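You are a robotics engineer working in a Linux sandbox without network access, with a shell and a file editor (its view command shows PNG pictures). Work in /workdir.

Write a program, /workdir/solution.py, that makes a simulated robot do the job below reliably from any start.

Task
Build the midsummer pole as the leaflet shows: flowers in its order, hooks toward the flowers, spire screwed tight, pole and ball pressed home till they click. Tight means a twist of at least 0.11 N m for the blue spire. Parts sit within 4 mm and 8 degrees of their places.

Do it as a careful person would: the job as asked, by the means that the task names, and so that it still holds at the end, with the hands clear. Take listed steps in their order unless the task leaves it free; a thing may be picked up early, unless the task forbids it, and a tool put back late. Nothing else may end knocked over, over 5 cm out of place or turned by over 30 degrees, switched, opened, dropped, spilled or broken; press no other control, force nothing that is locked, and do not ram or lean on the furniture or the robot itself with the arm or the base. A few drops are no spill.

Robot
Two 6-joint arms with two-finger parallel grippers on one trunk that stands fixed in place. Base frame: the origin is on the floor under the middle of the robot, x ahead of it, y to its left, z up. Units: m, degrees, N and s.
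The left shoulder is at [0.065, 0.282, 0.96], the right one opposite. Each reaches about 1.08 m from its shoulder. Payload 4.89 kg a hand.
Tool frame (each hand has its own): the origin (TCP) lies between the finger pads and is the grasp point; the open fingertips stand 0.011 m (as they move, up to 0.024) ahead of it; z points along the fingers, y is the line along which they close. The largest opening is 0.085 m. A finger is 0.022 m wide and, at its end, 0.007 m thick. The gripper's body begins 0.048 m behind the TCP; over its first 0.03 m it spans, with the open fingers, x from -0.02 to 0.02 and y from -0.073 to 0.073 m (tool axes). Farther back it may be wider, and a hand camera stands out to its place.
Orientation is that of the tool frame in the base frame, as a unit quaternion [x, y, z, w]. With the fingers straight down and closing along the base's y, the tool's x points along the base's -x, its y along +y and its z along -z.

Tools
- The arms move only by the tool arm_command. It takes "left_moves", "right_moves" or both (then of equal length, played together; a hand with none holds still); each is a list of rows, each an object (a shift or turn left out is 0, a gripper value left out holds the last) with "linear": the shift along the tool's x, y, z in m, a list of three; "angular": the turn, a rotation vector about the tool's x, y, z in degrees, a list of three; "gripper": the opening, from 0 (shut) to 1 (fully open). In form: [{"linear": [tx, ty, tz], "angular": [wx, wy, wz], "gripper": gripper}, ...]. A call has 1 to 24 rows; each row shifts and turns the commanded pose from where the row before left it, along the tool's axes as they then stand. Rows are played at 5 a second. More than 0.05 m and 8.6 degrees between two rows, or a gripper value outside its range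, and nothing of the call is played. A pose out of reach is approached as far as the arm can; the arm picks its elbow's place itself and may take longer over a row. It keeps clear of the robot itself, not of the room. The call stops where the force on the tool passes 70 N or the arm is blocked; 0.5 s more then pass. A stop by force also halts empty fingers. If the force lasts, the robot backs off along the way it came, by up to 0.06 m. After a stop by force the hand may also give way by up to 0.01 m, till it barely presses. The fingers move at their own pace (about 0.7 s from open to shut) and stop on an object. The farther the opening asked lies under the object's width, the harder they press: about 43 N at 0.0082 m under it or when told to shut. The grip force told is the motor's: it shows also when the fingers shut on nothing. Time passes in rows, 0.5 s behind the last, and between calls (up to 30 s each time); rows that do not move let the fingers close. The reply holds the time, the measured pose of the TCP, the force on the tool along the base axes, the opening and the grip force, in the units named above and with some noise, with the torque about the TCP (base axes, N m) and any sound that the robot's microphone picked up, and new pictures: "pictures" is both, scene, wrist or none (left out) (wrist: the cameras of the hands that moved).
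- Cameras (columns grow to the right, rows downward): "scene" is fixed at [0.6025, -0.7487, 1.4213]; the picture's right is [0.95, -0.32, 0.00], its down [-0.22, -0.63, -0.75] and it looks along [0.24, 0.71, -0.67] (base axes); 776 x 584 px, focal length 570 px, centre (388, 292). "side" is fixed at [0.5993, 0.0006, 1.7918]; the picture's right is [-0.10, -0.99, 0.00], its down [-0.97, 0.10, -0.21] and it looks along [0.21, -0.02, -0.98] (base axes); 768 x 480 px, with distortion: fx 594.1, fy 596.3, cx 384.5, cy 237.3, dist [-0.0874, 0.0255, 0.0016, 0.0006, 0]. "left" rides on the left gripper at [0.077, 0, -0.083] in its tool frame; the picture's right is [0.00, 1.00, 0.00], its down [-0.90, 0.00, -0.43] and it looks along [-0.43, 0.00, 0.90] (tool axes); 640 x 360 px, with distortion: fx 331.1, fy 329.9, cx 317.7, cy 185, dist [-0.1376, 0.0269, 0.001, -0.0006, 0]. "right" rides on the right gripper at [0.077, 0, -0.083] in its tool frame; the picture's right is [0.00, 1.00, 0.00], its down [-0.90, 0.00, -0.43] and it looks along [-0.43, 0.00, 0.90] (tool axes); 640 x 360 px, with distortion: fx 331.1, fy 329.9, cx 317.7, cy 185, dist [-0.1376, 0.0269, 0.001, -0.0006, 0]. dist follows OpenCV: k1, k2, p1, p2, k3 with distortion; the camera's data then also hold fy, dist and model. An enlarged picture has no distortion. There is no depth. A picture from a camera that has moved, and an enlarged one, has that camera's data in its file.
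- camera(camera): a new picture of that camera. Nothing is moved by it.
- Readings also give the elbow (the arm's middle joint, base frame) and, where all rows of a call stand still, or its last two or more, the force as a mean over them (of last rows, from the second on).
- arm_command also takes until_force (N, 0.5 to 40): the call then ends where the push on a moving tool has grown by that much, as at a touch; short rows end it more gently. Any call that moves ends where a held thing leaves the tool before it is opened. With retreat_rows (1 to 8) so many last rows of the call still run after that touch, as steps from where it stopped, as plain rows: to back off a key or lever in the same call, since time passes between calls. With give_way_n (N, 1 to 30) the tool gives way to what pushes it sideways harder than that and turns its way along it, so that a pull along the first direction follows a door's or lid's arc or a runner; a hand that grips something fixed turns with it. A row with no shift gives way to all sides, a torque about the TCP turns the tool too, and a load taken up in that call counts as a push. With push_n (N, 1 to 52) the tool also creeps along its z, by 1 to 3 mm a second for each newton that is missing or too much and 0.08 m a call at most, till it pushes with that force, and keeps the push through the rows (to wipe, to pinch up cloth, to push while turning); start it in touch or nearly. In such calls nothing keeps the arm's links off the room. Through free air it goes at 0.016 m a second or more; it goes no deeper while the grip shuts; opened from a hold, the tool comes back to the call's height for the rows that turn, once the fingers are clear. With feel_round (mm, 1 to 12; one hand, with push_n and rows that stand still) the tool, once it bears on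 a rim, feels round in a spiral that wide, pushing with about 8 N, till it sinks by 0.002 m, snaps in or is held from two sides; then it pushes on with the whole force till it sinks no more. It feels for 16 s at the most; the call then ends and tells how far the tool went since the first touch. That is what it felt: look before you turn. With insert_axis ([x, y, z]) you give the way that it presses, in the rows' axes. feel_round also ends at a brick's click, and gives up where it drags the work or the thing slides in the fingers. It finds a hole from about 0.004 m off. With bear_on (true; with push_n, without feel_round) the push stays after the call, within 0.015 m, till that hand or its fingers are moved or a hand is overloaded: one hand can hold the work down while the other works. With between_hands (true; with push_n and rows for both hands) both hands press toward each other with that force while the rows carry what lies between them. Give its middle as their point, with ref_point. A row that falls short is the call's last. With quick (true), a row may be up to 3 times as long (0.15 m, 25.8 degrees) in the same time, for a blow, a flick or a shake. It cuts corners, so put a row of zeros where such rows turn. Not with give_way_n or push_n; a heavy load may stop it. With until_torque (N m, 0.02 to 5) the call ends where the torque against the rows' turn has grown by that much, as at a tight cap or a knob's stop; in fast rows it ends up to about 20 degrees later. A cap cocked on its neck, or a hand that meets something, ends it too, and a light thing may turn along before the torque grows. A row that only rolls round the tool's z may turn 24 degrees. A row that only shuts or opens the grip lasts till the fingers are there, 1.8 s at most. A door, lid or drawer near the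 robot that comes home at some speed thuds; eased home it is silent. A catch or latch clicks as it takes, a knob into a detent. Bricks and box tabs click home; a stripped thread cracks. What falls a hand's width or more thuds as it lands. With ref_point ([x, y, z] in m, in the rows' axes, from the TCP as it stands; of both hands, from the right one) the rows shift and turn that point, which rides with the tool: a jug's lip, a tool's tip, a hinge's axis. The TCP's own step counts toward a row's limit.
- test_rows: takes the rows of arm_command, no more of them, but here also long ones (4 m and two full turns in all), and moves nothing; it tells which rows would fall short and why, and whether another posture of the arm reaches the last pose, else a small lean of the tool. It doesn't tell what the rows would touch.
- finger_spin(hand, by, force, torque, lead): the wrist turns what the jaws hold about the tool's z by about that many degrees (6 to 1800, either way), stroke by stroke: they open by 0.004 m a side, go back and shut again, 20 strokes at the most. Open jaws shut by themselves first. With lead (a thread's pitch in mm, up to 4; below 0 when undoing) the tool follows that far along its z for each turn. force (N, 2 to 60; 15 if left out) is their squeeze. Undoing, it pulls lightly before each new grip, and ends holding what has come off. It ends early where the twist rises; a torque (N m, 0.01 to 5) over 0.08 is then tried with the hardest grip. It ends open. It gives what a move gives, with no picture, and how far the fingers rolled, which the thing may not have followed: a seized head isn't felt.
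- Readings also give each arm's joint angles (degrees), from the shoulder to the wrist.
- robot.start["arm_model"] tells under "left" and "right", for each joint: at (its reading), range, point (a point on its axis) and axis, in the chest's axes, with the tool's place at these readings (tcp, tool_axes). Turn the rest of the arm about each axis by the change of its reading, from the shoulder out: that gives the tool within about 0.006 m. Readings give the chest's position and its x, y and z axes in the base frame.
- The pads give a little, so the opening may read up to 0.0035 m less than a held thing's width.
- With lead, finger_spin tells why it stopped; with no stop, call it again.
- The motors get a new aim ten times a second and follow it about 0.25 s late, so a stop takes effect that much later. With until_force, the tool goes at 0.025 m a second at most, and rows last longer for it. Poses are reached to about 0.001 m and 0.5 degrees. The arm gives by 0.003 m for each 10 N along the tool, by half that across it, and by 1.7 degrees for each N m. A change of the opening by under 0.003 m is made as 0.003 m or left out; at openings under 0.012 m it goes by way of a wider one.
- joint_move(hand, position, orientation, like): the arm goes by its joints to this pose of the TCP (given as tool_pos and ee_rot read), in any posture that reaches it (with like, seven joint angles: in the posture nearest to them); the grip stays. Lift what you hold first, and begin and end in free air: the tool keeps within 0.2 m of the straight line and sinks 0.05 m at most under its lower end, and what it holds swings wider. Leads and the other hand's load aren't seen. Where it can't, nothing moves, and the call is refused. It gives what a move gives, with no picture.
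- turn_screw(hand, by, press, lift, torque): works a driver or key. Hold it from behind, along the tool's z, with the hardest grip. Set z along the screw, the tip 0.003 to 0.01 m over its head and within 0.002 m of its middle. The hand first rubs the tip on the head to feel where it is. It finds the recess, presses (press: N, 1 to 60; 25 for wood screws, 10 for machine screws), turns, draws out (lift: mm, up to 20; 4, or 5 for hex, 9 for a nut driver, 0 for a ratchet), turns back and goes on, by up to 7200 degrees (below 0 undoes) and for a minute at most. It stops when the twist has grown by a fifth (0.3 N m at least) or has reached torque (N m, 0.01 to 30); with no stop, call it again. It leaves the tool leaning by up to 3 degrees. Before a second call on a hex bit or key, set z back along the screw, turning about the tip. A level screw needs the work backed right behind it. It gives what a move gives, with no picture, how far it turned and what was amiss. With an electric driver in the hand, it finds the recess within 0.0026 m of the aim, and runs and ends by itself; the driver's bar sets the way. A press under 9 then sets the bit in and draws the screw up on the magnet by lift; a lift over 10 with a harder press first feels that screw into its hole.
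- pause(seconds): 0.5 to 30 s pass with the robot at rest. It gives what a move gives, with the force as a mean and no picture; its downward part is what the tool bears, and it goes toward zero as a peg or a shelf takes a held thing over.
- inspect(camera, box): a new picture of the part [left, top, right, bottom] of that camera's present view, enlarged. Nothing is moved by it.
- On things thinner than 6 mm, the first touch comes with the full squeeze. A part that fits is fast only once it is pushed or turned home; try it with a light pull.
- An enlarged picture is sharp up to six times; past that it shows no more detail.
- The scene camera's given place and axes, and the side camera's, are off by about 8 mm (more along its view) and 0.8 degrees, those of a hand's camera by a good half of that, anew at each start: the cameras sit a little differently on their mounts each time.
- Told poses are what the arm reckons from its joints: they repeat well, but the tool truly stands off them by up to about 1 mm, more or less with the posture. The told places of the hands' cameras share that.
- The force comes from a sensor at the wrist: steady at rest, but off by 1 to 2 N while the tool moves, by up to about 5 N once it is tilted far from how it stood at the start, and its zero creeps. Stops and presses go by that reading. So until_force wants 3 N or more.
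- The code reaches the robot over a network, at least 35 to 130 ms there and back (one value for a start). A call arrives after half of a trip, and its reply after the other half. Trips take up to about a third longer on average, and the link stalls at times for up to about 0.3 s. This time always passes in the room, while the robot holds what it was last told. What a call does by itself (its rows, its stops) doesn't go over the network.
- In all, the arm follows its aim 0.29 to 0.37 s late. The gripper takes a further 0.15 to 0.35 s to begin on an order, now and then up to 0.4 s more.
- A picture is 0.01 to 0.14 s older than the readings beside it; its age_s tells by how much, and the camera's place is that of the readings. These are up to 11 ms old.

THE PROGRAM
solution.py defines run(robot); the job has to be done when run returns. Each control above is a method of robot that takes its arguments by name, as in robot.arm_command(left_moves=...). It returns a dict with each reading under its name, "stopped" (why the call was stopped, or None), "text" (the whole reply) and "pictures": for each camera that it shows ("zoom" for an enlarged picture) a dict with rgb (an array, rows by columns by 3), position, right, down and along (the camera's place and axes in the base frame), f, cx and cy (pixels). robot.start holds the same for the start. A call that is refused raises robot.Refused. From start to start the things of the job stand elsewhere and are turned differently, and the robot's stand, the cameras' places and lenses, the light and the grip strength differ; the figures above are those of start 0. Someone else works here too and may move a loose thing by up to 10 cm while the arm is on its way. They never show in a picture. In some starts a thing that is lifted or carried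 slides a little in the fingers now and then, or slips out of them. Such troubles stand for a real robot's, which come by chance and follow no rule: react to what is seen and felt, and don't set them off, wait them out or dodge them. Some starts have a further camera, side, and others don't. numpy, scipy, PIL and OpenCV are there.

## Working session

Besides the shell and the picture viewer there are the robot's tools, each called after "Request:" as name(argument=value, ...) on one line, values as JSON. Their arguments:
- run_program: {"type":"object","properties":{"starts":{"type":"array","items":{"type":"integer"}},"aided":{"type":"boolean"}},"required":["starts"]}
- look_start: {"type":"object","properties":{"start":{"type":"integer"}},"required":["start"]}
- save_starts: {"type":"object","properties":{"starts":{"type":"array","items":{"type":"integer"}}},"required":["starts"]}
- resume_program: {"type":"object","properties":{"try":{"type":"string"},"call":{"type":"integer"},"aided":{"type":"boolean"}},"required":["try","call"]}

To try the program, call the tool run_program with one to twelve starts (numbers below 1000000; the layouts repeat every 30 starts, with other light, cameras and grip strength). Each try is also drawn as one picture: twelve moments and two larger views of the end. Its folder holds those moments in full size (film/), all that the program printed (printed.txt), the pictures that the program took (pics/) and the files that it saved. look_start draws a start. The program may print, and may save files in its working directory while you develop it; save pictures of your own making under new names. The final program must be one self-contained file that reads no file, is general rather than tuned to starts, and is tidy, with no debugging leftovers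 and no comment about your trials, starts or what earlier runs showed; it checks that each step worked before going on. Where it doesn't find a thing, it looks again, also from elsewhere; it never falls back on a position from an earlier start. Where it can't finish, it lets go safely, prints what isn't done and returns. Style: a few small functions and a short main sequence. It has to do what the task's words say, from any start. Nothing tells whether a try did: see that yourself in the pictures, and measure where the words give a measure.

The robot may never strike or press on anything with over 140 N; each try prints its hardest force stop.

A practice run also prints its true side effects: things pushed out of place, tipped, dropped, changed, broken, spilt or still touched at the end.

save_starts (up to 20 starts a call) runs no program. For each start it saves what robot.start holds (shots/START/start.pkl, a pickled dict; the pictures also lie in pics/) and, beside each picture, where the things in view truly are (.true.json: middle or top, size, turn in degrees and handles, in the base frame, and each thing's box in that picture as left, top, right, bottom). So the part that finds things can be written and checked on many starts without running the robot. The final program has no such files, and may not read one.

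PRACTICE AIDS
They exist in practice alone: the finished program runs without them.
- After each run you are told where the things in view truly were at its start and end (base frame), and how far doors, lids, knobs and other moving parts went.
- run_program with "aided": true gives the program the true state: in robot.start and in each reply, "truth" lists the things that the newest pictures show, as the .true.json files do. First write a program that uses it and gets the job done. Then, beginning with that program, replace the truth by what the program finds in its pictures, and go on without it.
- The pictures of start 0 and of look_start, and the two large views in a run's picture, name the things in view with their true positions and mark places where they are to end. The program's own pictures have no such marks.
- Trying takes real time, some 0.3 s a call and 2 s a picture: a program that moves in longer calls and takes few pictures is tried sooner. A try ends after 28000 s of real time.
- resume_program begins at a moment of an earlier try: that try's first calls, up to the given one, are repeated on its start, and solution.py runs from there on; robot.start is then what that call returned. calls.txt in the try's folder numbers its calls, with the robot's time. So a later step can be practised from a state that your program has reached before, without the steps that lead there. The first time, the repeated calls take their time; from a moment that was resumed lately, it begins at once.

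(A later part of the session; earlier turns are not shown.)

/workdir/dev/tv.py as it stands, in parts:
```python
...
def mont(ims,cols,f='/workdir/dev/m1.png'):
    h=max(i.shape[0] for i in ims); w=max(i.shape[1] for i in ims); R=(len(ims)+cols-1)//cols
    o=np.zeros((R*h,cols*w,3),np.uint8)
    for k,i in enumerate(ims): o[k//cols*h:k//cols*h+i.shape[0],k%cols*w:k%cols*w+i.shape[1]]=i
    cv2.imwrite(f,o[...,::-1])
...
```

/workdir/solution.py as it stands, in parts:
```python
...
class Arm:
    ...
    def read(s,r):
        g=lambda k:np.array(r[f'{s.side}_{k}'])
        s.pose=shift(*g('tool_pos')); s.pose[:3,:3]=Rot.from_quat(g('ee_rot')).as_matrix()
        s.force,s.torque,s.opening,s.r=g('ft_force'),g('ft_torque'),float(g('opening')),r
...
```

```bash
cd /workdir; ls; ls dev dev/src runs
```

```text
dev
pics
runs
shots
solution.py
start0
dev:
cal0.py
cal19.pkl
kin.py
lib0.py
lib1.py
m1.png
m2.png
meas.py
mont.py
reach.py
reach2.py
show.sh
src
t.py
t1.py
t2.py
t3.py
tv.py

dev/src:
a_geometry.py
b_shapes.py
c_vision.py

runs:
002_start0
003_start0
004_start0
005_start0
005_start13
005_start7
006_start0
007_start0
008_start0
009_start0
010_start0
011_start0
012_start0
013_start0
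014_start0
015_start0
016_start0
017_start0
018_start0
019_start1
019_start2
019_start3
019_start4
019_start5
019_start6
```

```bash
cd /workdir; cat dev/src/a_geometry.py dev/src/b_shapes.py dev/src/c_vision.py
```

```text
"""Builds the midsummer pole kit with two arms.

Poses are 4 x 4 matrices in the base frame. A part's own frame has its origin in the middle of
its underside, z up and x away from the robot. Parts are located by fitting their outlines to
the pictures of the hand cameras.
"""
from functools import cached_property

import cv2
import numpy as np
from numpy.linalg import inv, norm
from scipy.optimize import least_squares
from scipy.spatial.transform import Rotation

MM = 0.001


# ---------------------------------------------------------------- geometry

def shift(x=0.0, y=0.0, z=0.0):
    pose = np.eye(4)
    pose[:3, 3] = x, y, z
    return pose


def turn(axes, *degrees):
    pose = np.eye(4)
    pose[:3, :3] = Rotation.from_euler(axes, np.squeeze(degrees), degrees=True).as_matrix()
    return pose


def nudge(six):
    """The pose given by a shift and a rotation vector."""
    pose = shift(*six[:3])
    pose[:3, :3] = Rotation.from_rotvec(six[3:]).as_matrix()
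    return pose


def as_six(pose):
    return np.r_[pose[:3, 3], Rotation.from_matrix(pose[:3, :3]).as_rotvec()]


def apply(pose, points):
    return np.asarray(points) @ pose[:3, :3].T + pose[:3, 3]


def yaw_of(pose):
    return np.degrees(np.arctan2(-pose[0, 1], pose[1, 1]))


def aim(azimuth, tilt, roll=0):
    """Tool orientation: fingers tilted from straight down toward the azimuth."""
    return turn('ZYZ', azimuth, 180 - tilt, roll)


# ---------------------------------------------------------------- the kit (sizes in mm)

def block(xs, ys, zs):
    return np.array([(x, y, z) for x in xs for y in ys for z in zs]) * MM


def lathe(*rings, at=(0, 0), sides=24):
    """Points on rings (radius, height) about an upright axis."""
    angles = np.arange(sides) * 2 * np.pi / sides
    return np.array([(at[0] + r * np.cos(a), at[1] + r * np.sin(a), z)
                     for r, z in rings for a in angles]) * MM


def flower_shape(colour):
    petals = [(colour, lathe((4.6, 46), (4.6, 56), at=(8.4 * np.sin(a), 8.4 * np.cos(a)), sides=12))
              for a in np.radians(range(0, 360, 60))]
    return petals + [('wood', lathe((4, 0), (4, 46)))]


def bar_shape(half, hook):
    hooks = [('wood', block(xs, (y - 2.5, y + 2.5), zs))
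             for y in (hook, -hook) for xs, zs in (((-37, -11), (3, 8)), ((-41, -37), (3, 13)))]
    return [('green', block((-11, 11), (-half, half), (0, 14)))] + hooks


def wreath_shape(radius):
    rings = [(radius - 5 + 5 * np.cos(a), 5 * np.sin(a)) for a in np.radians(range(-90, 91, 30))]
    return [('green', apply(shift(z=radius * MM) @ turn('y', 90), lathe(*rings)))]


FLOWER_HOLES = [(-66, 37 * k) for k in range(3, -4, -1)]
BIRCH_HOLES = [(20, 105), (20, -105)]
FOOT = ([('green', block((-88, 48), (-135, 135), (-18, 0))), ('hole', block((-7.4, 7.4), (-7.4, 7.4), (0,)))]
        + [('hole', lathe((4.4, 0), at=hole)) for hole in FLOWER_HOLES + BIRCH_HOLES])
BIRCH = [('green', lathe((6, 44), (13, 50), (16.5, 60), (16.5, 72), (12, 88), (3, 100))), ('pale', lathe((4, 0), (4, 44)))]
POLE = [('green', lathe((12, 18), (12, 162))), ('wood', block((-7, 7), (-7, 7), (0, 18))),
        ('wood', block((-5, 5), (-5, 5), (162, 231)))]
SLEEVE = [('green', lathe((12, 0), (12, 46)))]
SPIRE = [('blue', lathe((14, 0), (14, 16), (7.5, 35))), ('wood', lathe((3.5, 35), (3.5, 45)))]
BALL = [('yellow', lathe(*[(13 * np.sin(a), 15 - 13 * np.cos(a)) for a in np.radians(range(45, 181, 15))])),
        ('yellow', lathe((9, 0), (9, 5)))]


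# ---------------------------------------------------------------- seeing

# hue from, hue to, saturation from, saturation to, least brightness (the table's being 1)
COLOURS = {
    'green': (62, 150, .27, 1, .04), 'wood': (22, 52, .15, .55, .2), 'blue': (205, 240, .38, 1, .04),
    'purple': (252, 300, .3, 1, .04), 'pink': (312, 352, .2, 1, .2), 'red': (-8, 12, .64, 1, .15),
    'orange': (15, 32, .62, 1, .15), 'yellow': (36, 58, .57, 1, .1), 'white': (0, 360, 0, .12, 1.1),
    'pale': (0, 360, 0, .25, .25),
}


class View:
    """One picture, with the pose of the camera that took it."""

    def __init__(self, picture, pose, grey, distance):
        self.pose, self.f = pose, picture['f']
        self.centre = np.array([picture['cx'], picture['cy']])
        self.pixel = distance / self.f
        rgb = cv2.GaussianBlur(picture['rgb'].astype(np.float32), (0, 0), 0.8) / np.float32(grey)
        self.hue, self.saturation, self.brightness = cv2.split(cv2.cvtColor(rgb, cv2.COLOR_RGB2HSV))
        self.masks = {'gripper': np.float32((self.brightness < .45) & (self.saturation < .25))}

    def mask(self, colour):
        if colour not in self.masks:
            if colour == 'hole':
                size = int(min(24 * MM / self.pixel, 200)) | 1
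                around = cv2.morphologyEx(self.brightness, cv2.MORPH_CLOSE, np.ones((size, size)))
                inside = (self.brightness < .8 * around) & (self.mask('green') + self.mask('gripper') > 0)
            else:
                first, last, dull, vivid, dark = COLOURS[colour]
                inside = (((self.hue - first) % 360 <= last - first) & (self.brightness >= dark)
                          & (self.saturation >= dull) & (self.saturation <= vivid))
            self.masks[colour] = np.float32(inside)
        return self.masks[colour]

    def sample(self, colour, pixels, outside=0):
        pixels = np.float32(pixels)
        return cv2.remap(self.mask(colour), pixels[..., 0], pixels[..., 1], cv2.INTER_LINEAR,
                         borderValue=outside)

    def project(self, points, pose=np.eye(4)):
        seen = apply(inv(self.pose) @ pose, points)
        return seen[..., :2] / np.maximum(seen[..., 2:], .02) * self.f + self.centre

    def on_level(self, pixel, z):
        """Where a pixel's ray meets the level z."""
        ray = self.pose[:3, :3] @ np.r_[(pixel - self.centre) / self.f, 1]
        return self.pose[:3, 3] + ray * (z - self.pose[2, 3]) / min(ray[2], -1e-3)


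def outline(shape, pose, view):
    """The shape's outline in a view, by colour: points in the shape's frame, and outward normals."""
    cover = np.zeros(view.hue.shape, np.uint8)
    rims = {}
    for colour, cloud in shape:
        pixels = view.project(cloud, pose)
        ring = cv2.convexHull(np.float32(pixels), returnPoints=False)[:, 0]
        ring = np.r_[ring, ring[0]]
        sides = np.diff(pixels[ring], axis=0)
        way = np.r_[0, np.cumsum(norm(sides, axis=1))]
        marks = np.linspace(0, way[-1], int(np.clip(way[-1] * view.pixel / (1.5 * MM), 16, 200)), False)
        along = sides[np.searchsorted(way, marks, 'right') - 1]
        points = np.stack([np.interp(marks, way, cloud[ring, k]) for k in range(3)], 1)
        normals = along[:, ::-1] * (1, -1) / norm(along, axis=1)[:, None]
        rims.setdefault(colour, []).append(np.c_[points, normals])
        if colour != 'hole':
            cv2.fillConvexPoly(cover, np.int32(pixels[ring] * 16), 1, shift=4)
    for colour, rim in rims.items():
        points, normals = np.hsplit(np.vstack(rim), [3])
        beyond = np.rint(view.project(points, pose) + 2 * normals).astype(int)
        keep = ((beyond >= 4) & (beyond < np.array(cover.shape[::-1]) - 4)).all(1)
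        if colour != 'hole':
            keep[keep] = cover[beyond[keep, 1], beyond[keep, 0]] == 0
        if keep.any():
            yield colour, points[keep], normals[keep]


def edges(shape, pose, view, span):
    """Looks across the outline, up to span (m) either way, for the edge of the right colour.

    Gives the outline's points, their normals, the pixels of the edges, and the number of
    points that the gripper does not hide.
    """
    found, looked = [np.zeros((0, 7))], 0
    step = max(span / view.pixel / 8, .5)
    across = np.arange(-11.5, 12)[:, None] * step
    for colour, points, normals in outline(shape, pose, view):
        pixels = view.project(points, pose)
        lines = pixels[:, None] + across * normals[:, None]
        total = np.c_[np.zeros(len(lines)), np.cumsum(view.sample(colour, lines), 1)]
        drop = (2 * total[:, 3:-3] - total[:, :-6] - total[:, 6:]) / 3
        best = np.argmax(drop - .02 * np.abs(np.arange(-9, 10)), 1)
        rows = np.arange(len(best))
        offset = (best - 12 + total[rows, best + 6] - total[rows, best]) * step
        hidden = view.sample('gripper', lines, outside=1) > .5
        sharp = drop[rows, best] > .7
        if colour != 'hole':
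            sharp &= ~hidden[rows, best + 5]
            looked -= np.sum(hidden[:, 13] & ~sharp)
        looked += len(rows)
        found.append(np.c_[points, normals, pixels + offset[:, None] * normals][sharp])
    return *np.hsplit(np.vstack(found), [3, 5]), looked


def misses(pose, view, points, normals, pixels):
    """How far (m) the outline stands off the edges, and how that changes with the pose."""
    local = inv(view.pose) @ pose
    seen = apply(local, points)
    flat = seen[:, :2] / seen[:, 2:]
    miss = np.sum((flat - (pixels - view.centre) / view.f) * normals, 1) * seen[:, 2]
    slope = np.c_[normals, -np.sum(normals * flat, 1)] @ local[:3, :3]
    return miss, np.c_[slope, np.cross(points, slope)]


def fit(shape, guess, views, freedom, spans=(8, 8, 5, 3, 2, 1.2, 1.2)):
    """Moves the shape onto its edges in the views; gives the pose and the share of the outline that matches.

    freedom tells how far it may stray from the guess along and about its own axes (mm, degrees).
    """
    stiffness = 1 / np.maximum(np.r_[np.multiply(freedom[:3], MM), np.radians(freedom[3:])], 1e-6) ** 2
    pose, share = guess, 0
    for span in np.multiply(spans, MM):
        found = [(view, edges(shape, pose, view, span)) for view in views]
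        for _ in range(2):
            miss, slope = map(np.concatenate, zip(*[misses(pose, view, *seen[:3]) for view, seen in found]))
            weight = 1 / (1 + (3 * miss / span) ** 2) ** 2 / MM ** 2
            pull = slope.T @ (weight * miss) + stiffness * as_six(inv(guess) @ pose)
            pose = pose @ nudge(-np.linalg.solve(slope.T * weight @ slope + np.diag(stiffness), pull))
        near = max(.8 * MM, min(view.pixel for view in views))
        share = np.sum(np.abs(miss) < near) / max(sum(seen[3] for _, seen in found), 20)
    return pose, share
```

```bash
cd /workdir; cat dev/lib1.py; cat dev/tv.py dev/t1.py dev/t2.py dev/t3.py; cat dev/reach.py dev/reach2.py
```

```text
import numpy as np, pickle, os, time
from scipy.spatial.transform import Rotation as Rot
np.set_printoptions(precision=2,suppress=True,linewidth=200)
OUT=open('out.txt','w')
def P(*a): print(*a,file=OUT,flush=True)
def shift(x=0,y=0,z=0):
    T=np.eye(4); T[:3,3]=x,y,z; return T
def turn(axes,*deg):
    T=np.eye(4); T[:3,:3]=Rot.from_euler(axes,deg if len(deg)>1 else deg[0],degrees=True).as_matrix(); return T
def aim(az,tilt,roll=0): return turn('ZYZ',az,180-tilt,roll)
inv=np.linalg.inv
LOG=[]
class Arm:
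    def __init__(s,robot,side):
        s.robot,s.side=robot,side; s.read(robot.start); s.goal=s.pose
    def read(s,r):
        g=lambda k:np.array(r[f'{s.side}_{k}'])
        s.pose=shift(*g('tool_pos')); s.pose[:3,:3]=Rot.from_quat(g('ee_rot')).as_matrix()
        s.force,s.torque,s.opening,s.r=g('ft_force'),g('ft_torque'),float(g('opening')),r
    def rep(s,tag):
        r,h=s.r,s.side; std=('time','left_','right_','chest')
        ex=[l.split('; the commanded')[0] for l in r['text'].split('\n') if not l.startswith(std) and 'joints allow' not in l]
        e=inv(s.goal)@s.pose
        P(f"{tag} t={r['time']} p={s.pose[:3,3]*1000} e={(s.pose-s.goal)[:3,3]*1000} {np.degrees(Rot.from_matrix(e[:3,:3]).magnitude()):.1f} F={s.force} T={s.torque} o={s.opening} g={r[h+'_gripper_force']} el={r[h+'_joint angles'][3]} j7={r[h+'_joint angles'][6]}",*ex)
    def follow(s,poses,width=None,tag='',**kw):
        for k in range(0,len(poses),24):
            rows=[]
            for T in poses[k:k+24]:
                d=inv(s.goal)@T; s.goal=T
                rows.append({'linear':d[:3,3].round(7).tolist(),'angular':Rot.from_matrix(d[:3,:3]).as_rotvec(degrees=True).round(5).tolist()})
            if width is not None: rows[0]['gripper']=width/.085
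            r=s.robot.arm_command(**{s.side+'_moves':rows},**kw); s.read(r)
            if r['stopped'] or 'push_n' in kw: s.rep(tag); s.goal=s.pose; return r
        if tag: s.rep(tag)
        return r
    def go(s,T,step=.03,deg=5.3,still=1,**kw):
        s.goal=A=s.pose; rv=Rot.from_matrix(A[:3,:3].T@T[:3,:3]).as_rotvec(); d=(T-A)[:3,3]
        n=int(max(2,np.ceil(np.linalg.norm(d)/step),np.ceil(np.degrees(np.linalg.norm(rv))/deg)))
        L=[]
        for u in (1-np.cos(np.linspace(0,np.pi,n+1)[1:]))/2:
            Q=shift(*(d*u))@A; Q[:3,:3]=A[:3,:3]@Rot.from_rotvec(rv*u).as_matrix(); L.append(Q)
        return s.follow(L+[T]*still,**kw)
    def line(s,d,n,still=0,**kw):
        A=s.goal; L=[shift(*(np.array(d)*(i+1)/n))@A for i in range(n)]
        return s.follow(L+L[-1:]*still,**kw)
    def grip(s,w,tag='grip',n=1): return s.follow([s.goal]*n,w,tag)
    def wait(s,t=.5,tag='wait'): s.read(s.robot.pause(seconds=t)); s.rep(tag)
    def look(s,pt,dist,az,tilt,roll=0,**kw):
        return s.go(shift(*pt)@aim(az,tilt,roll)@shift(-.077+.43*dist,0,.083-.903*dist),**kw)
    def shot(s,tag='',box=None):
        r=s.robot.inspect(camera=s.side,box=box) if box else s.robot.camera(camera=s.side)
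        pic=list(r['pictures'].values())[0]
        LOG.append(dict(tag=tag,hand=s.side,pic=pic,pose=s.pose,truth=r.get('truth'),box=box)); return pic
    def zoom(s,pt,size,tag=''):
        q=(inv(s.pose)@np.r_[pt[:3],1])[:3]-[.077,0,-.083]; q=[q[1],-.903*q[0]-.43*q[2],-.43*q[0]+.903*q[2]]
        u,v=318+331*q[0]/q[2],185+331*q[1]/q[2]; w=min(331*size/q[2]/2,319); a=360/640
        u=np.clip(u,w,640-w); v=np.clip(v,w*a,360-w*a)
        return s.shot(tag,[int(u-w),int(v-w*a),int(u+w),int(v+w*a)])
def save(): pickle.dump(LOG,open('log.pkl','wb'))
import pickle,glob,sys,time
src=''.join(open(f).read() for f in sorted(glob.glob('/workdir/dev/src/[a-y]_*.py')))
exec(src)
np.set_printoptions(precision=2,suppress=True,linewidth=200)
def undist(pic):
    if 'dist' not in pic: return pic
    K=np.array([[pic['f'],0,pic['cx']],[0,pic.get('fy',pic['f']),pic['cy']],[0,0,1.]]); K2=K.copy(); K2[1,1]=K2[0,0]
    q={k:v for k,v in pic.items() if k not in('dist','fy')}; q['rgb']=cv2.undistort(pic['rgb'],K,np.array(pic['dist'],float),None,K2); return q
def told(pic):
    T=shift(*pic['position']); T[:3,:3]=Rotation.from_matrix(np.array([pic['right'],pic['down'],pic['along']]).T).as_matrix(); return T
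def grey_of(rgb):
    im=rgb.astype(np.float32); mx=im.max(2); return np.median(im[(1-im.min(2)/(mx+1)<.25)&(mx>70)],0)
def draw(rgb,shape,pose,view,col=(255,0,255),span=None):
    im=rgb
    for c,p,n in outline(shape,pose,view):
        for u in view.project(p,pose): cv2.circle(im,tuple(np.int32(u*16).tolist()),8,col,-1,cv2.LINE_AA,4)
    return im
def mont(ims,cols,f='/workdir/dev/m1.png'):
    h=max(i.shape[0] for i in ims); w=max(i.shape[1] for i in ims); R=(len(ims)+cols-1)//cols
    o=np.zeros((R*h,cols*w,3),np.uint8)
    for k,i in enumerate(ims): o[k//cols*h:k//cols*h+i.shape[0],k%cols*w:k%cols*w+i.shape[1]]=i
    cv2.imwrite(f,o[...,::-1])
def calib(entries,F,grey):
    x=np.zeros(10); V=[View(undist(e['pic']),told(e['pic']),grey,.3) for e in entries]; T=[e['pose'] for e in entries]; C=[inv(t)@v.pose for t,v in zip(T,V)]
    def setup(x):
        for v,t,c in zip(V,T,C): v.pose=t@nudge(x[:6])@c
        return F@nudge(np.r_[x[6:8],0,0,0,x[9]])
    for span in (14,8,4,2,1.5):
        P=setup(x); found=[edges(FOOT,P,v,span*MM)[:3] for v in V]
        def res(x):
            P=setup(x); return np.concatenate([misses(P,v,*f)[0] for v,f in zip(V,found)])/MM
        s=least_squares(res,x,x_scale=.001,loss='cauchy',f_scale=span/4); x=s.x
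    return nudge(x[:6]),setup(x),V,s.fun
exec(open('/workdir/dev/tv.py').read())
ims=[]; CAL={}
for s in range(1,7):
    L=pickle.load(open(f'/workdir/runs/019_start{s}/log.pkl','rb'))
    t=[t for e in L for t in e['truth'] if t['name']=='pole foot'][0]; F=shift(*t['centre'][:2],.764)@turn('z',t['yaw']+90)@shift(.02)
    for h in('left','right'):
        g=grey_of([e for e in L if e['hand']==h and e['tag']=='over'][0]['pic']['rgb'])
        E=[e for e in L if e['hand']==h and e['tag']=='foot']; t0=time.time()
        M,P,V,r=calib(E,F,g); CAL[s,h]=(M,P,g)
        print(s,h,as_six(M)*1000,'foot err',(P-F)[:3,3]*1000,round(yaw_of(P)-yaw_of(F),2),'n',len(r),'mad',np.median(np.abs(r)).round(2),round(time.time()-t0,2))
        if s==3: ims+=[draw(undist(e['pic'])['rgb'],FOOT,P,v) for e,v in zip(E,V)]
pickle.dump(CAL,open('/workdir/dev/cal19.pkl','wb')); mont(ims,3)
exec(open('/workdir/dev/tv.py').read())
CAL=pickle.load(open('/workdir/dev/cal19.pkl','rb'))
def view(s,e,d=.25):
    M,P,g=CAL[s,e['hand']]; pic=undist(e['pic']); return View(pic,e['pose']@M@inv(e['pose'])@told(e['pic']),g,d),pic['rgb']
ims=[]
for s in range(1,7):
    L=pickle.load(open(f'/workdir/runs/019_start{s}/log.pkl','rb')); T=max((e['truth'] for e in L),key=len); T={(t['name'],t['centre'][1]):t for e in L for t in e['truth']}.values()
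    V={e['tag']+e['hand']:view(s,e,.4 if e['tag']=='over' else .25) for e in L}
    for t in T:
        n=t['name']; P=lambda z,x=0:shift(*t['centre'][:2],z)@turn('z',t['yaw']+90)@shift(x)
        if 'flower' in n: sh,G,vs=flower_shape(n.split()[0]),P(.746),['overleft','flowersleft']
        elif 'wreath' in n: sh,G,vs=wreath_shape(25 if 'large' in n else 20.5),P(.746),['overleft','wreathsleft']
        elif 'crossbar' in n: sh,G,vs=bar_shape(*((104,92) if 'long' in n else (54,42))),P(.74,.015),['overright','barsright']
        elif 'sleeve' in n: sh,G,vs=SLEEVE,P(.74),['overright','barsright']
        elif 'birch' in n: sh,G,vs=BIRCH,P(.746),['overright','birchright']
        else: continue
        o=''
        for k in vs:
            Q,sc=fit(sh,shift(.003,-.003)@G,[V[k][0]],(20,20,0,0,0,0 if sh in (SLEEVE,) or sh is BIRCH else 20)) if 0 else fit(sh,shift(.003,-.003)@G,[V[k][0]],(20,20,0,0,0,0 if sh is SLEEVE or sh is BIRCH else 20))
            o+=f' | {(Q-G)[:2,3]*1000} {yaw_of(Q)-yaw_of(G):5.1f} {sc:.2f}'
            draw(V[k][1],sh,Q,V[k][0])
        if s in(1,3,6): print(s,n.ljust(15),o)
    if s==3: ims=[V[k][1] for k in ['overleft','flowersleft','wreathsleft','overright','barsright','birchright']]
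mont([cv2.resize(i,None,fx=1.5,fy=1.5) for i in ims],2)
exec(open('/workdir/dev/tv.py').read())
import os
L=pickle.load(open('/workdir/runs/005_start0/log.pkl','rb')) if os.path.exists('/workdir/runs/005_start0/log.pkl') else None
g={h:grey_of(cv2.imread(f'/workdir/start0/pics/000_{h}.png')[...,::-1]) for h in('left','right')}; print(g)
for r in ('006','007','008','009','010','011','012'):
    f=f'/workdir/runs/{r}_start0/log.pkl'
    if os.path.exists(f): print(r,[(i,e['tag'],e['hand'][0]) for i,e in enumerate(pickle.load(open(f,'rb')))])
import sys; sys.path.insert(0,'dev')
from kin import *
import json,glob
np.set_printoptions(precision=3,suppress=True,linewidth=200)
for h in M:
    pass
def stretch(h,p,R):
    z=R[:,2]; W=p-.242*z; s=1 if h=='left' else -1
    w=W-np.array([.06,.42*s,.96]); r=np.hypot(*w[:2]); 
    ang=np.arctan2(w[1],w[0])+s*np.arcsin(.133/r)
    u=np.array([np.cos(ang),np.sin(ang),0]); n=np.array([-u[1],u[0],0])
    a=np.cross(z,n); a/=np.linalg.norm(a)
    return np.hypot(w@u-.1*a@u,w[2]-.1*a[2]),a
if __name__=='__main__':
  for h,p,R in [('right',np.array([.9,-.07,1.0]),aim(90,45,1)),('left',np.array([.85,-.15,.93]),aim(0,45,0)),('right',np.array([.9,-.07,1.0]),aim(20,35,0))]:
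    q,e=ik(h,p,R); print(q,e,stretch(h,p,R),np.sqrt(.425**2+.392**2+2*.425*.392*np.cos(np.radians(q[2]))))
  for s in range(20):
    T=json.load(open(f'shots/{s}/pics/000_scene.true.json'))
    T=T if isinstance(T,list) else T.get('things',T)
    if s==0: print(T[0] if isinstance(T,list) else list(T.items())[0])
import sys; sys.path.insert(0,'dev')
from reach import *
rz=lambda a:Rot.from_euler('z',a,degrees=True).as_matrix()
def things(s):
    out={}
    for f in glob.glob(f'shots/{s}/pics/*.true.json'):
        T=json.load(open(f)); T=T if isinstance(T,list) else T.get('things',T)
        for t in T: out.setdefault(t['name'],t)
    return out
if __name__=='__main__':
  for s in range(20):
    t=things(s); f=t['pole foot']; yaw=f['yaw']+90; c=np.array(f['centre'])+rz(yaw)@[.02,0,0]
    o=[]
    for tilt in (35,45,55,62):
        R=aim(yaw+90,tilt,1); tip=np.r_[c[:2],.997+.001+.011*np.sin(np.radians(tilt))]+rz(yaw)@[0,-.015,0]
        o.append(stretch('right',tip-.0224*R[:,2],R)[0])
    R=aim(yaw-90,50,1); tip=np.r_[c[:2],.997+.001+.011*np.sin(np.radians(50))]+rz(yaw)@[0,.015,0]
    l=stretch('left',tip-.0224*R[:,2],R)[0]
    w=[]
    for tilt in (30,40,50):
        R=aim(yaw,tilt); p=np.r_[c[:2],.915]+rz(yaw)@[-.025,-.092,0]-.01*R[:,2]; w.append(stretch('left',p,R)[0])
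    print(s,c[:2],yaw,np.array(o),'left',round(l,3),'wreath',np.array(w),'short',t.get('short crossbar',{}).get('centre'),t.get('short crossbar',{}).get('yaw'))
```

View /workdir/start0/pics/000_scene.png

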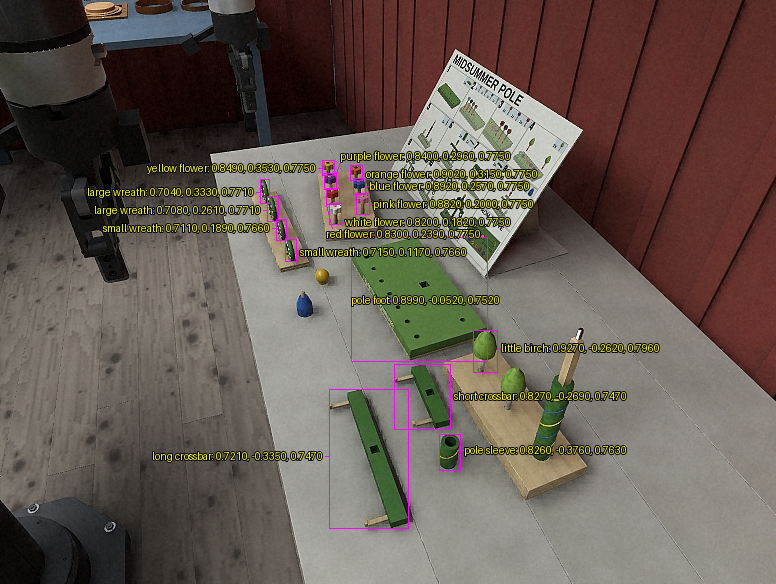

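```bash
cd /workdir; cat > dev/t4.py <<'E'
exec(open('/workdir/dev/tv.py').read())
ims=[]
for s in range(1,7):
    L=pickle.load(open(f'/workdir/runs/019_start{s}/log.pkl','rb'))
    print([(e['tag'],e['hand'][0],e['pic']['rgb'].shape) for e in L]) if s==1 else 0
    ims+=[np.ascontiguousarray(e['pic']['rgb'][::-1,::-1]) for e in L if e['tag']=='leaflet']
mont(ims,2)
E
python dev/t4.py; cat solution.py | tail -40
```

```text
[('over', 'r', (360, 640, 3)), ('over', 'l', (360, 640, 3)), ('leaflet', 'l', (360, 640, 3)), ('foot', 'l', (360, 640, 3)), ('foot', 'l', (360, 640, 3)), ('foot', 'l', (360, 640, 3)), ('flowers', 'l', (360, 640, 3)), ('wreaths', 'l', (360, 640, 3)), ('foot', 'r', (360, 640, 3)), ('foot', 'r', (360, 640, 3)), ('foot', 'r', (360, 640, 3)), ('ball', 'r', (360, 640, 3)), ('birch', 'r', (360, 640, 3)), ('bars', 'r', (360, 640, 3))]
        s.goal=A=s.pose; rv=Rot.from_matrix(A[:3,:3].T@T[:3,:3]).as_rotvec(); d=(T-A)[:3,3]
        n=int(max(2,np.ceil(np.linalg.norm(d)/step),np.ceil(np.degrees(np.linalg.norm(rv))/deg)))
        L=[]
        for u in (1-np.cos(np.linspace(0,np.pi,n+1)[1:]))/2:
            Q=shift(*(d*u))@A; Q[:3,:3]=A[:3,:3]@Rot.from_rotvec(rv*u).as_matrix(); L.append(Q)
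        return s.follow(L+[T]*still,**kw)
    def line(s,d,n,still=0,**kw):
        A=s.goal; L=[shift(*(np.array(d)*(i+1)/n))@A for i in range(n)]
        return s.follow(L+L[-1:]*still,**kw)
    def grip(s,w,tag='grip',n=1): return s.follow([s.goal]*n,w,tag)
    def wait(s,t=.5,tag='wait'): s.read(s.robot.pause(seconds=t)); s.rep(tag)
    def look(s,pt,dist,az,tilt,roll=0,**kw):
        return s.go(shift(*pt)@aim(az,tilt,roll)@shift(-.077+.43*dist,0,.083-.903*dist),**kw)
    def shot(s,tag='',box=None):
        r=s.robot.inspect(camera=s.side,box=box) if box else s.robot.camera(camera=s.side)
        pic=list(r['pictures'].values())[0]
        LOG.append(dict(tag=tag,hand=s.side,pic=pic,pose=s.pose,truth=r.get('truth'),box=box)); return pic
    def zoom(s,pt,size,tag=''):
        q=(inv(s.pose)@np.r_[pt[:3],1])[:3]-[.077,0,-.083]; q=[q[1],-.903*q[0]-.43*q[2],-.43*q[0]+.903*q[2]]
        u,v=318+331*q[0]/q[2],185+331*q[1]/q[2]; w=min(331*size/q[2]/2,319); a=360/640
        u=np.clip(u,w,640-w); v=np.clip(v,w*a,360-w*a)
        return s.shot(tag,[int(u-w),int(v-w*a),int(u+w),int(v+w*a)])
def save(): pickle.dump(LOG,open('log.pkl','wb'))
def run(robot):
    R,L=Arm(robot,'right'),Arm(robot,'left')
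    c=[t for t in robot.start['truth'] if t['name']=='pole foot'][0]['centre']; c=np.array([c[0],c[1],.764])
    R.look([.84,-.30,.76],.45,0,0); R.shot('over')
    L.look([.84,.22,.76],.42,0,0); L.shot('over')
    L.look([1.07,.2,.82],.3,0,25); L.shot('leaflet')
    for d,az,t in [(.30,10,15),(.30,-35,-10),(.28,-60,25)]:
        L.look(c,d,az,t); L.shot('foot')
    L.look([.88,.26,.80],.22,-60,30); L.shot('flowers')
    L.look([.72,.24,.77],.25,0,25); L.shot('wreaths')
    for d,az,t in [(.30,-10,15),(.30,35,-10),(.28,45,25)]:
        R.look(c,d,az,t); R.shot('foot')
    R.look([.75,-.02,.76],.25,25,25); R.shot('ball')
    R.look([.96,-.3,.85],.30,10,35); R.shot('birch')
    R.look([.78,-.34,.76],.30,20,10); R.shot('bars')
    for e in LOG: e['pic']={k:v for k,v in e['pic'].items()}
    save()
```

View /workdir/dev/m1.png

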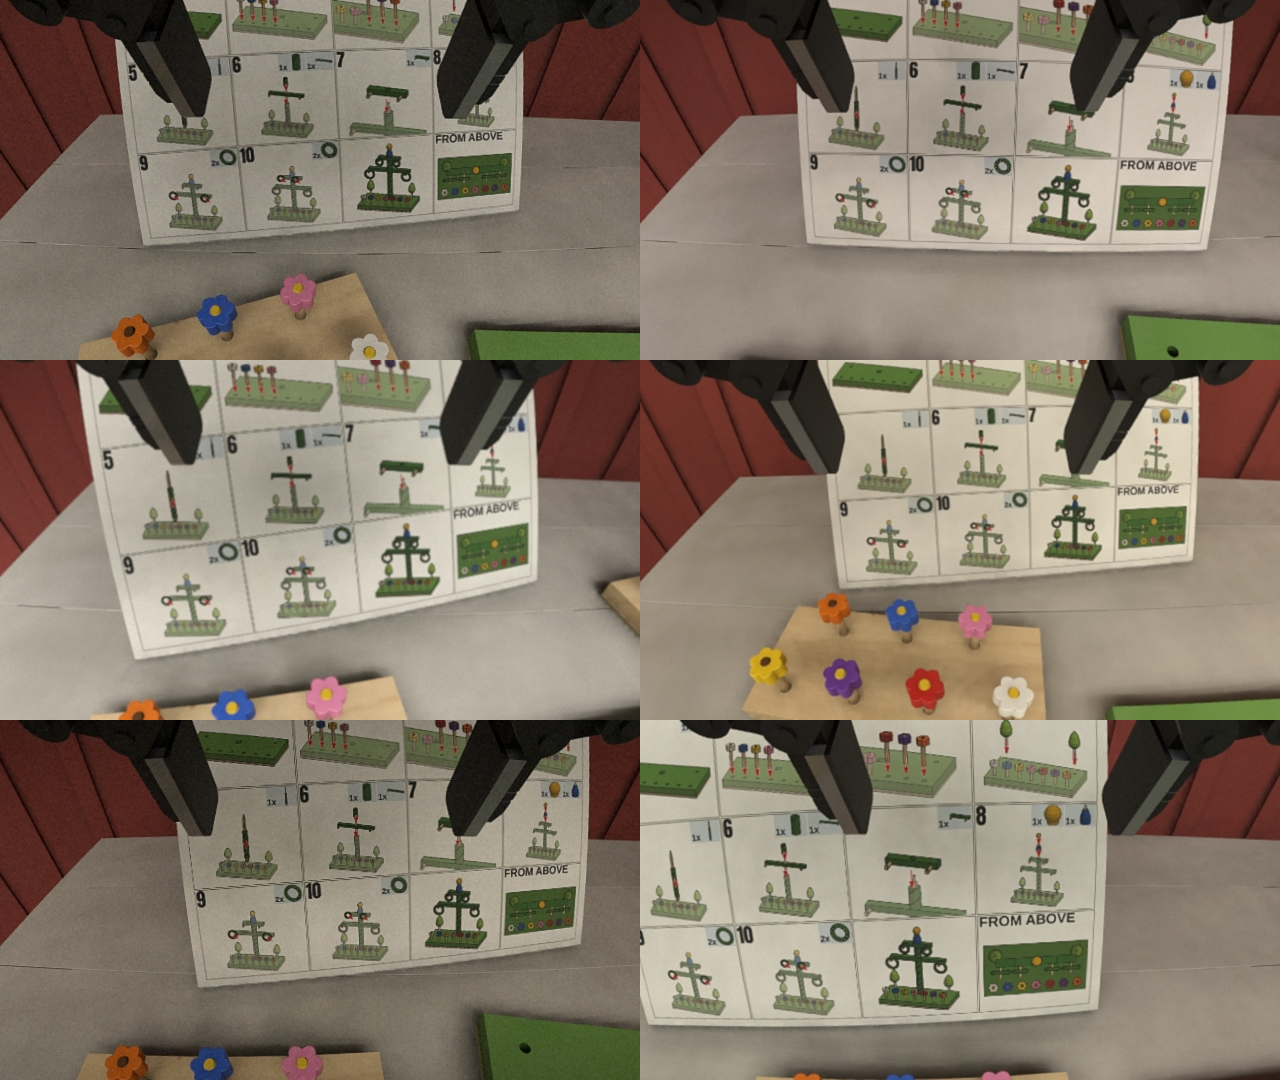

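```bash
cd /workdir; cat > dev/t4.py <<'E'
exec(open('/workdir/dev/tv.py').read())
ims=[]
C={1:(475,178),2:(520,208),3:(492,188),4:(512,170),5:(540,185),6:(393,248)}
for s in range(1,7):
    L=pickle.load(open(f'/workdir/runs/019_start{s}/log.pkl','rb'))
    im=[np.ascontiguousarray(e['pic']['rgb'][::-1,::-1]) for e in L if e['tag']=='leaflet'][0]
    u,v=C[s]; ims.append(cv2.resize(im[v-35:v+40,u-60:u+60],None,fx=3.5,fy=3.5,interpolation=cv2.INTER_CUBIC))
mont(ims,3)
E
python dev/t4.py
```

```text
(no output)
```

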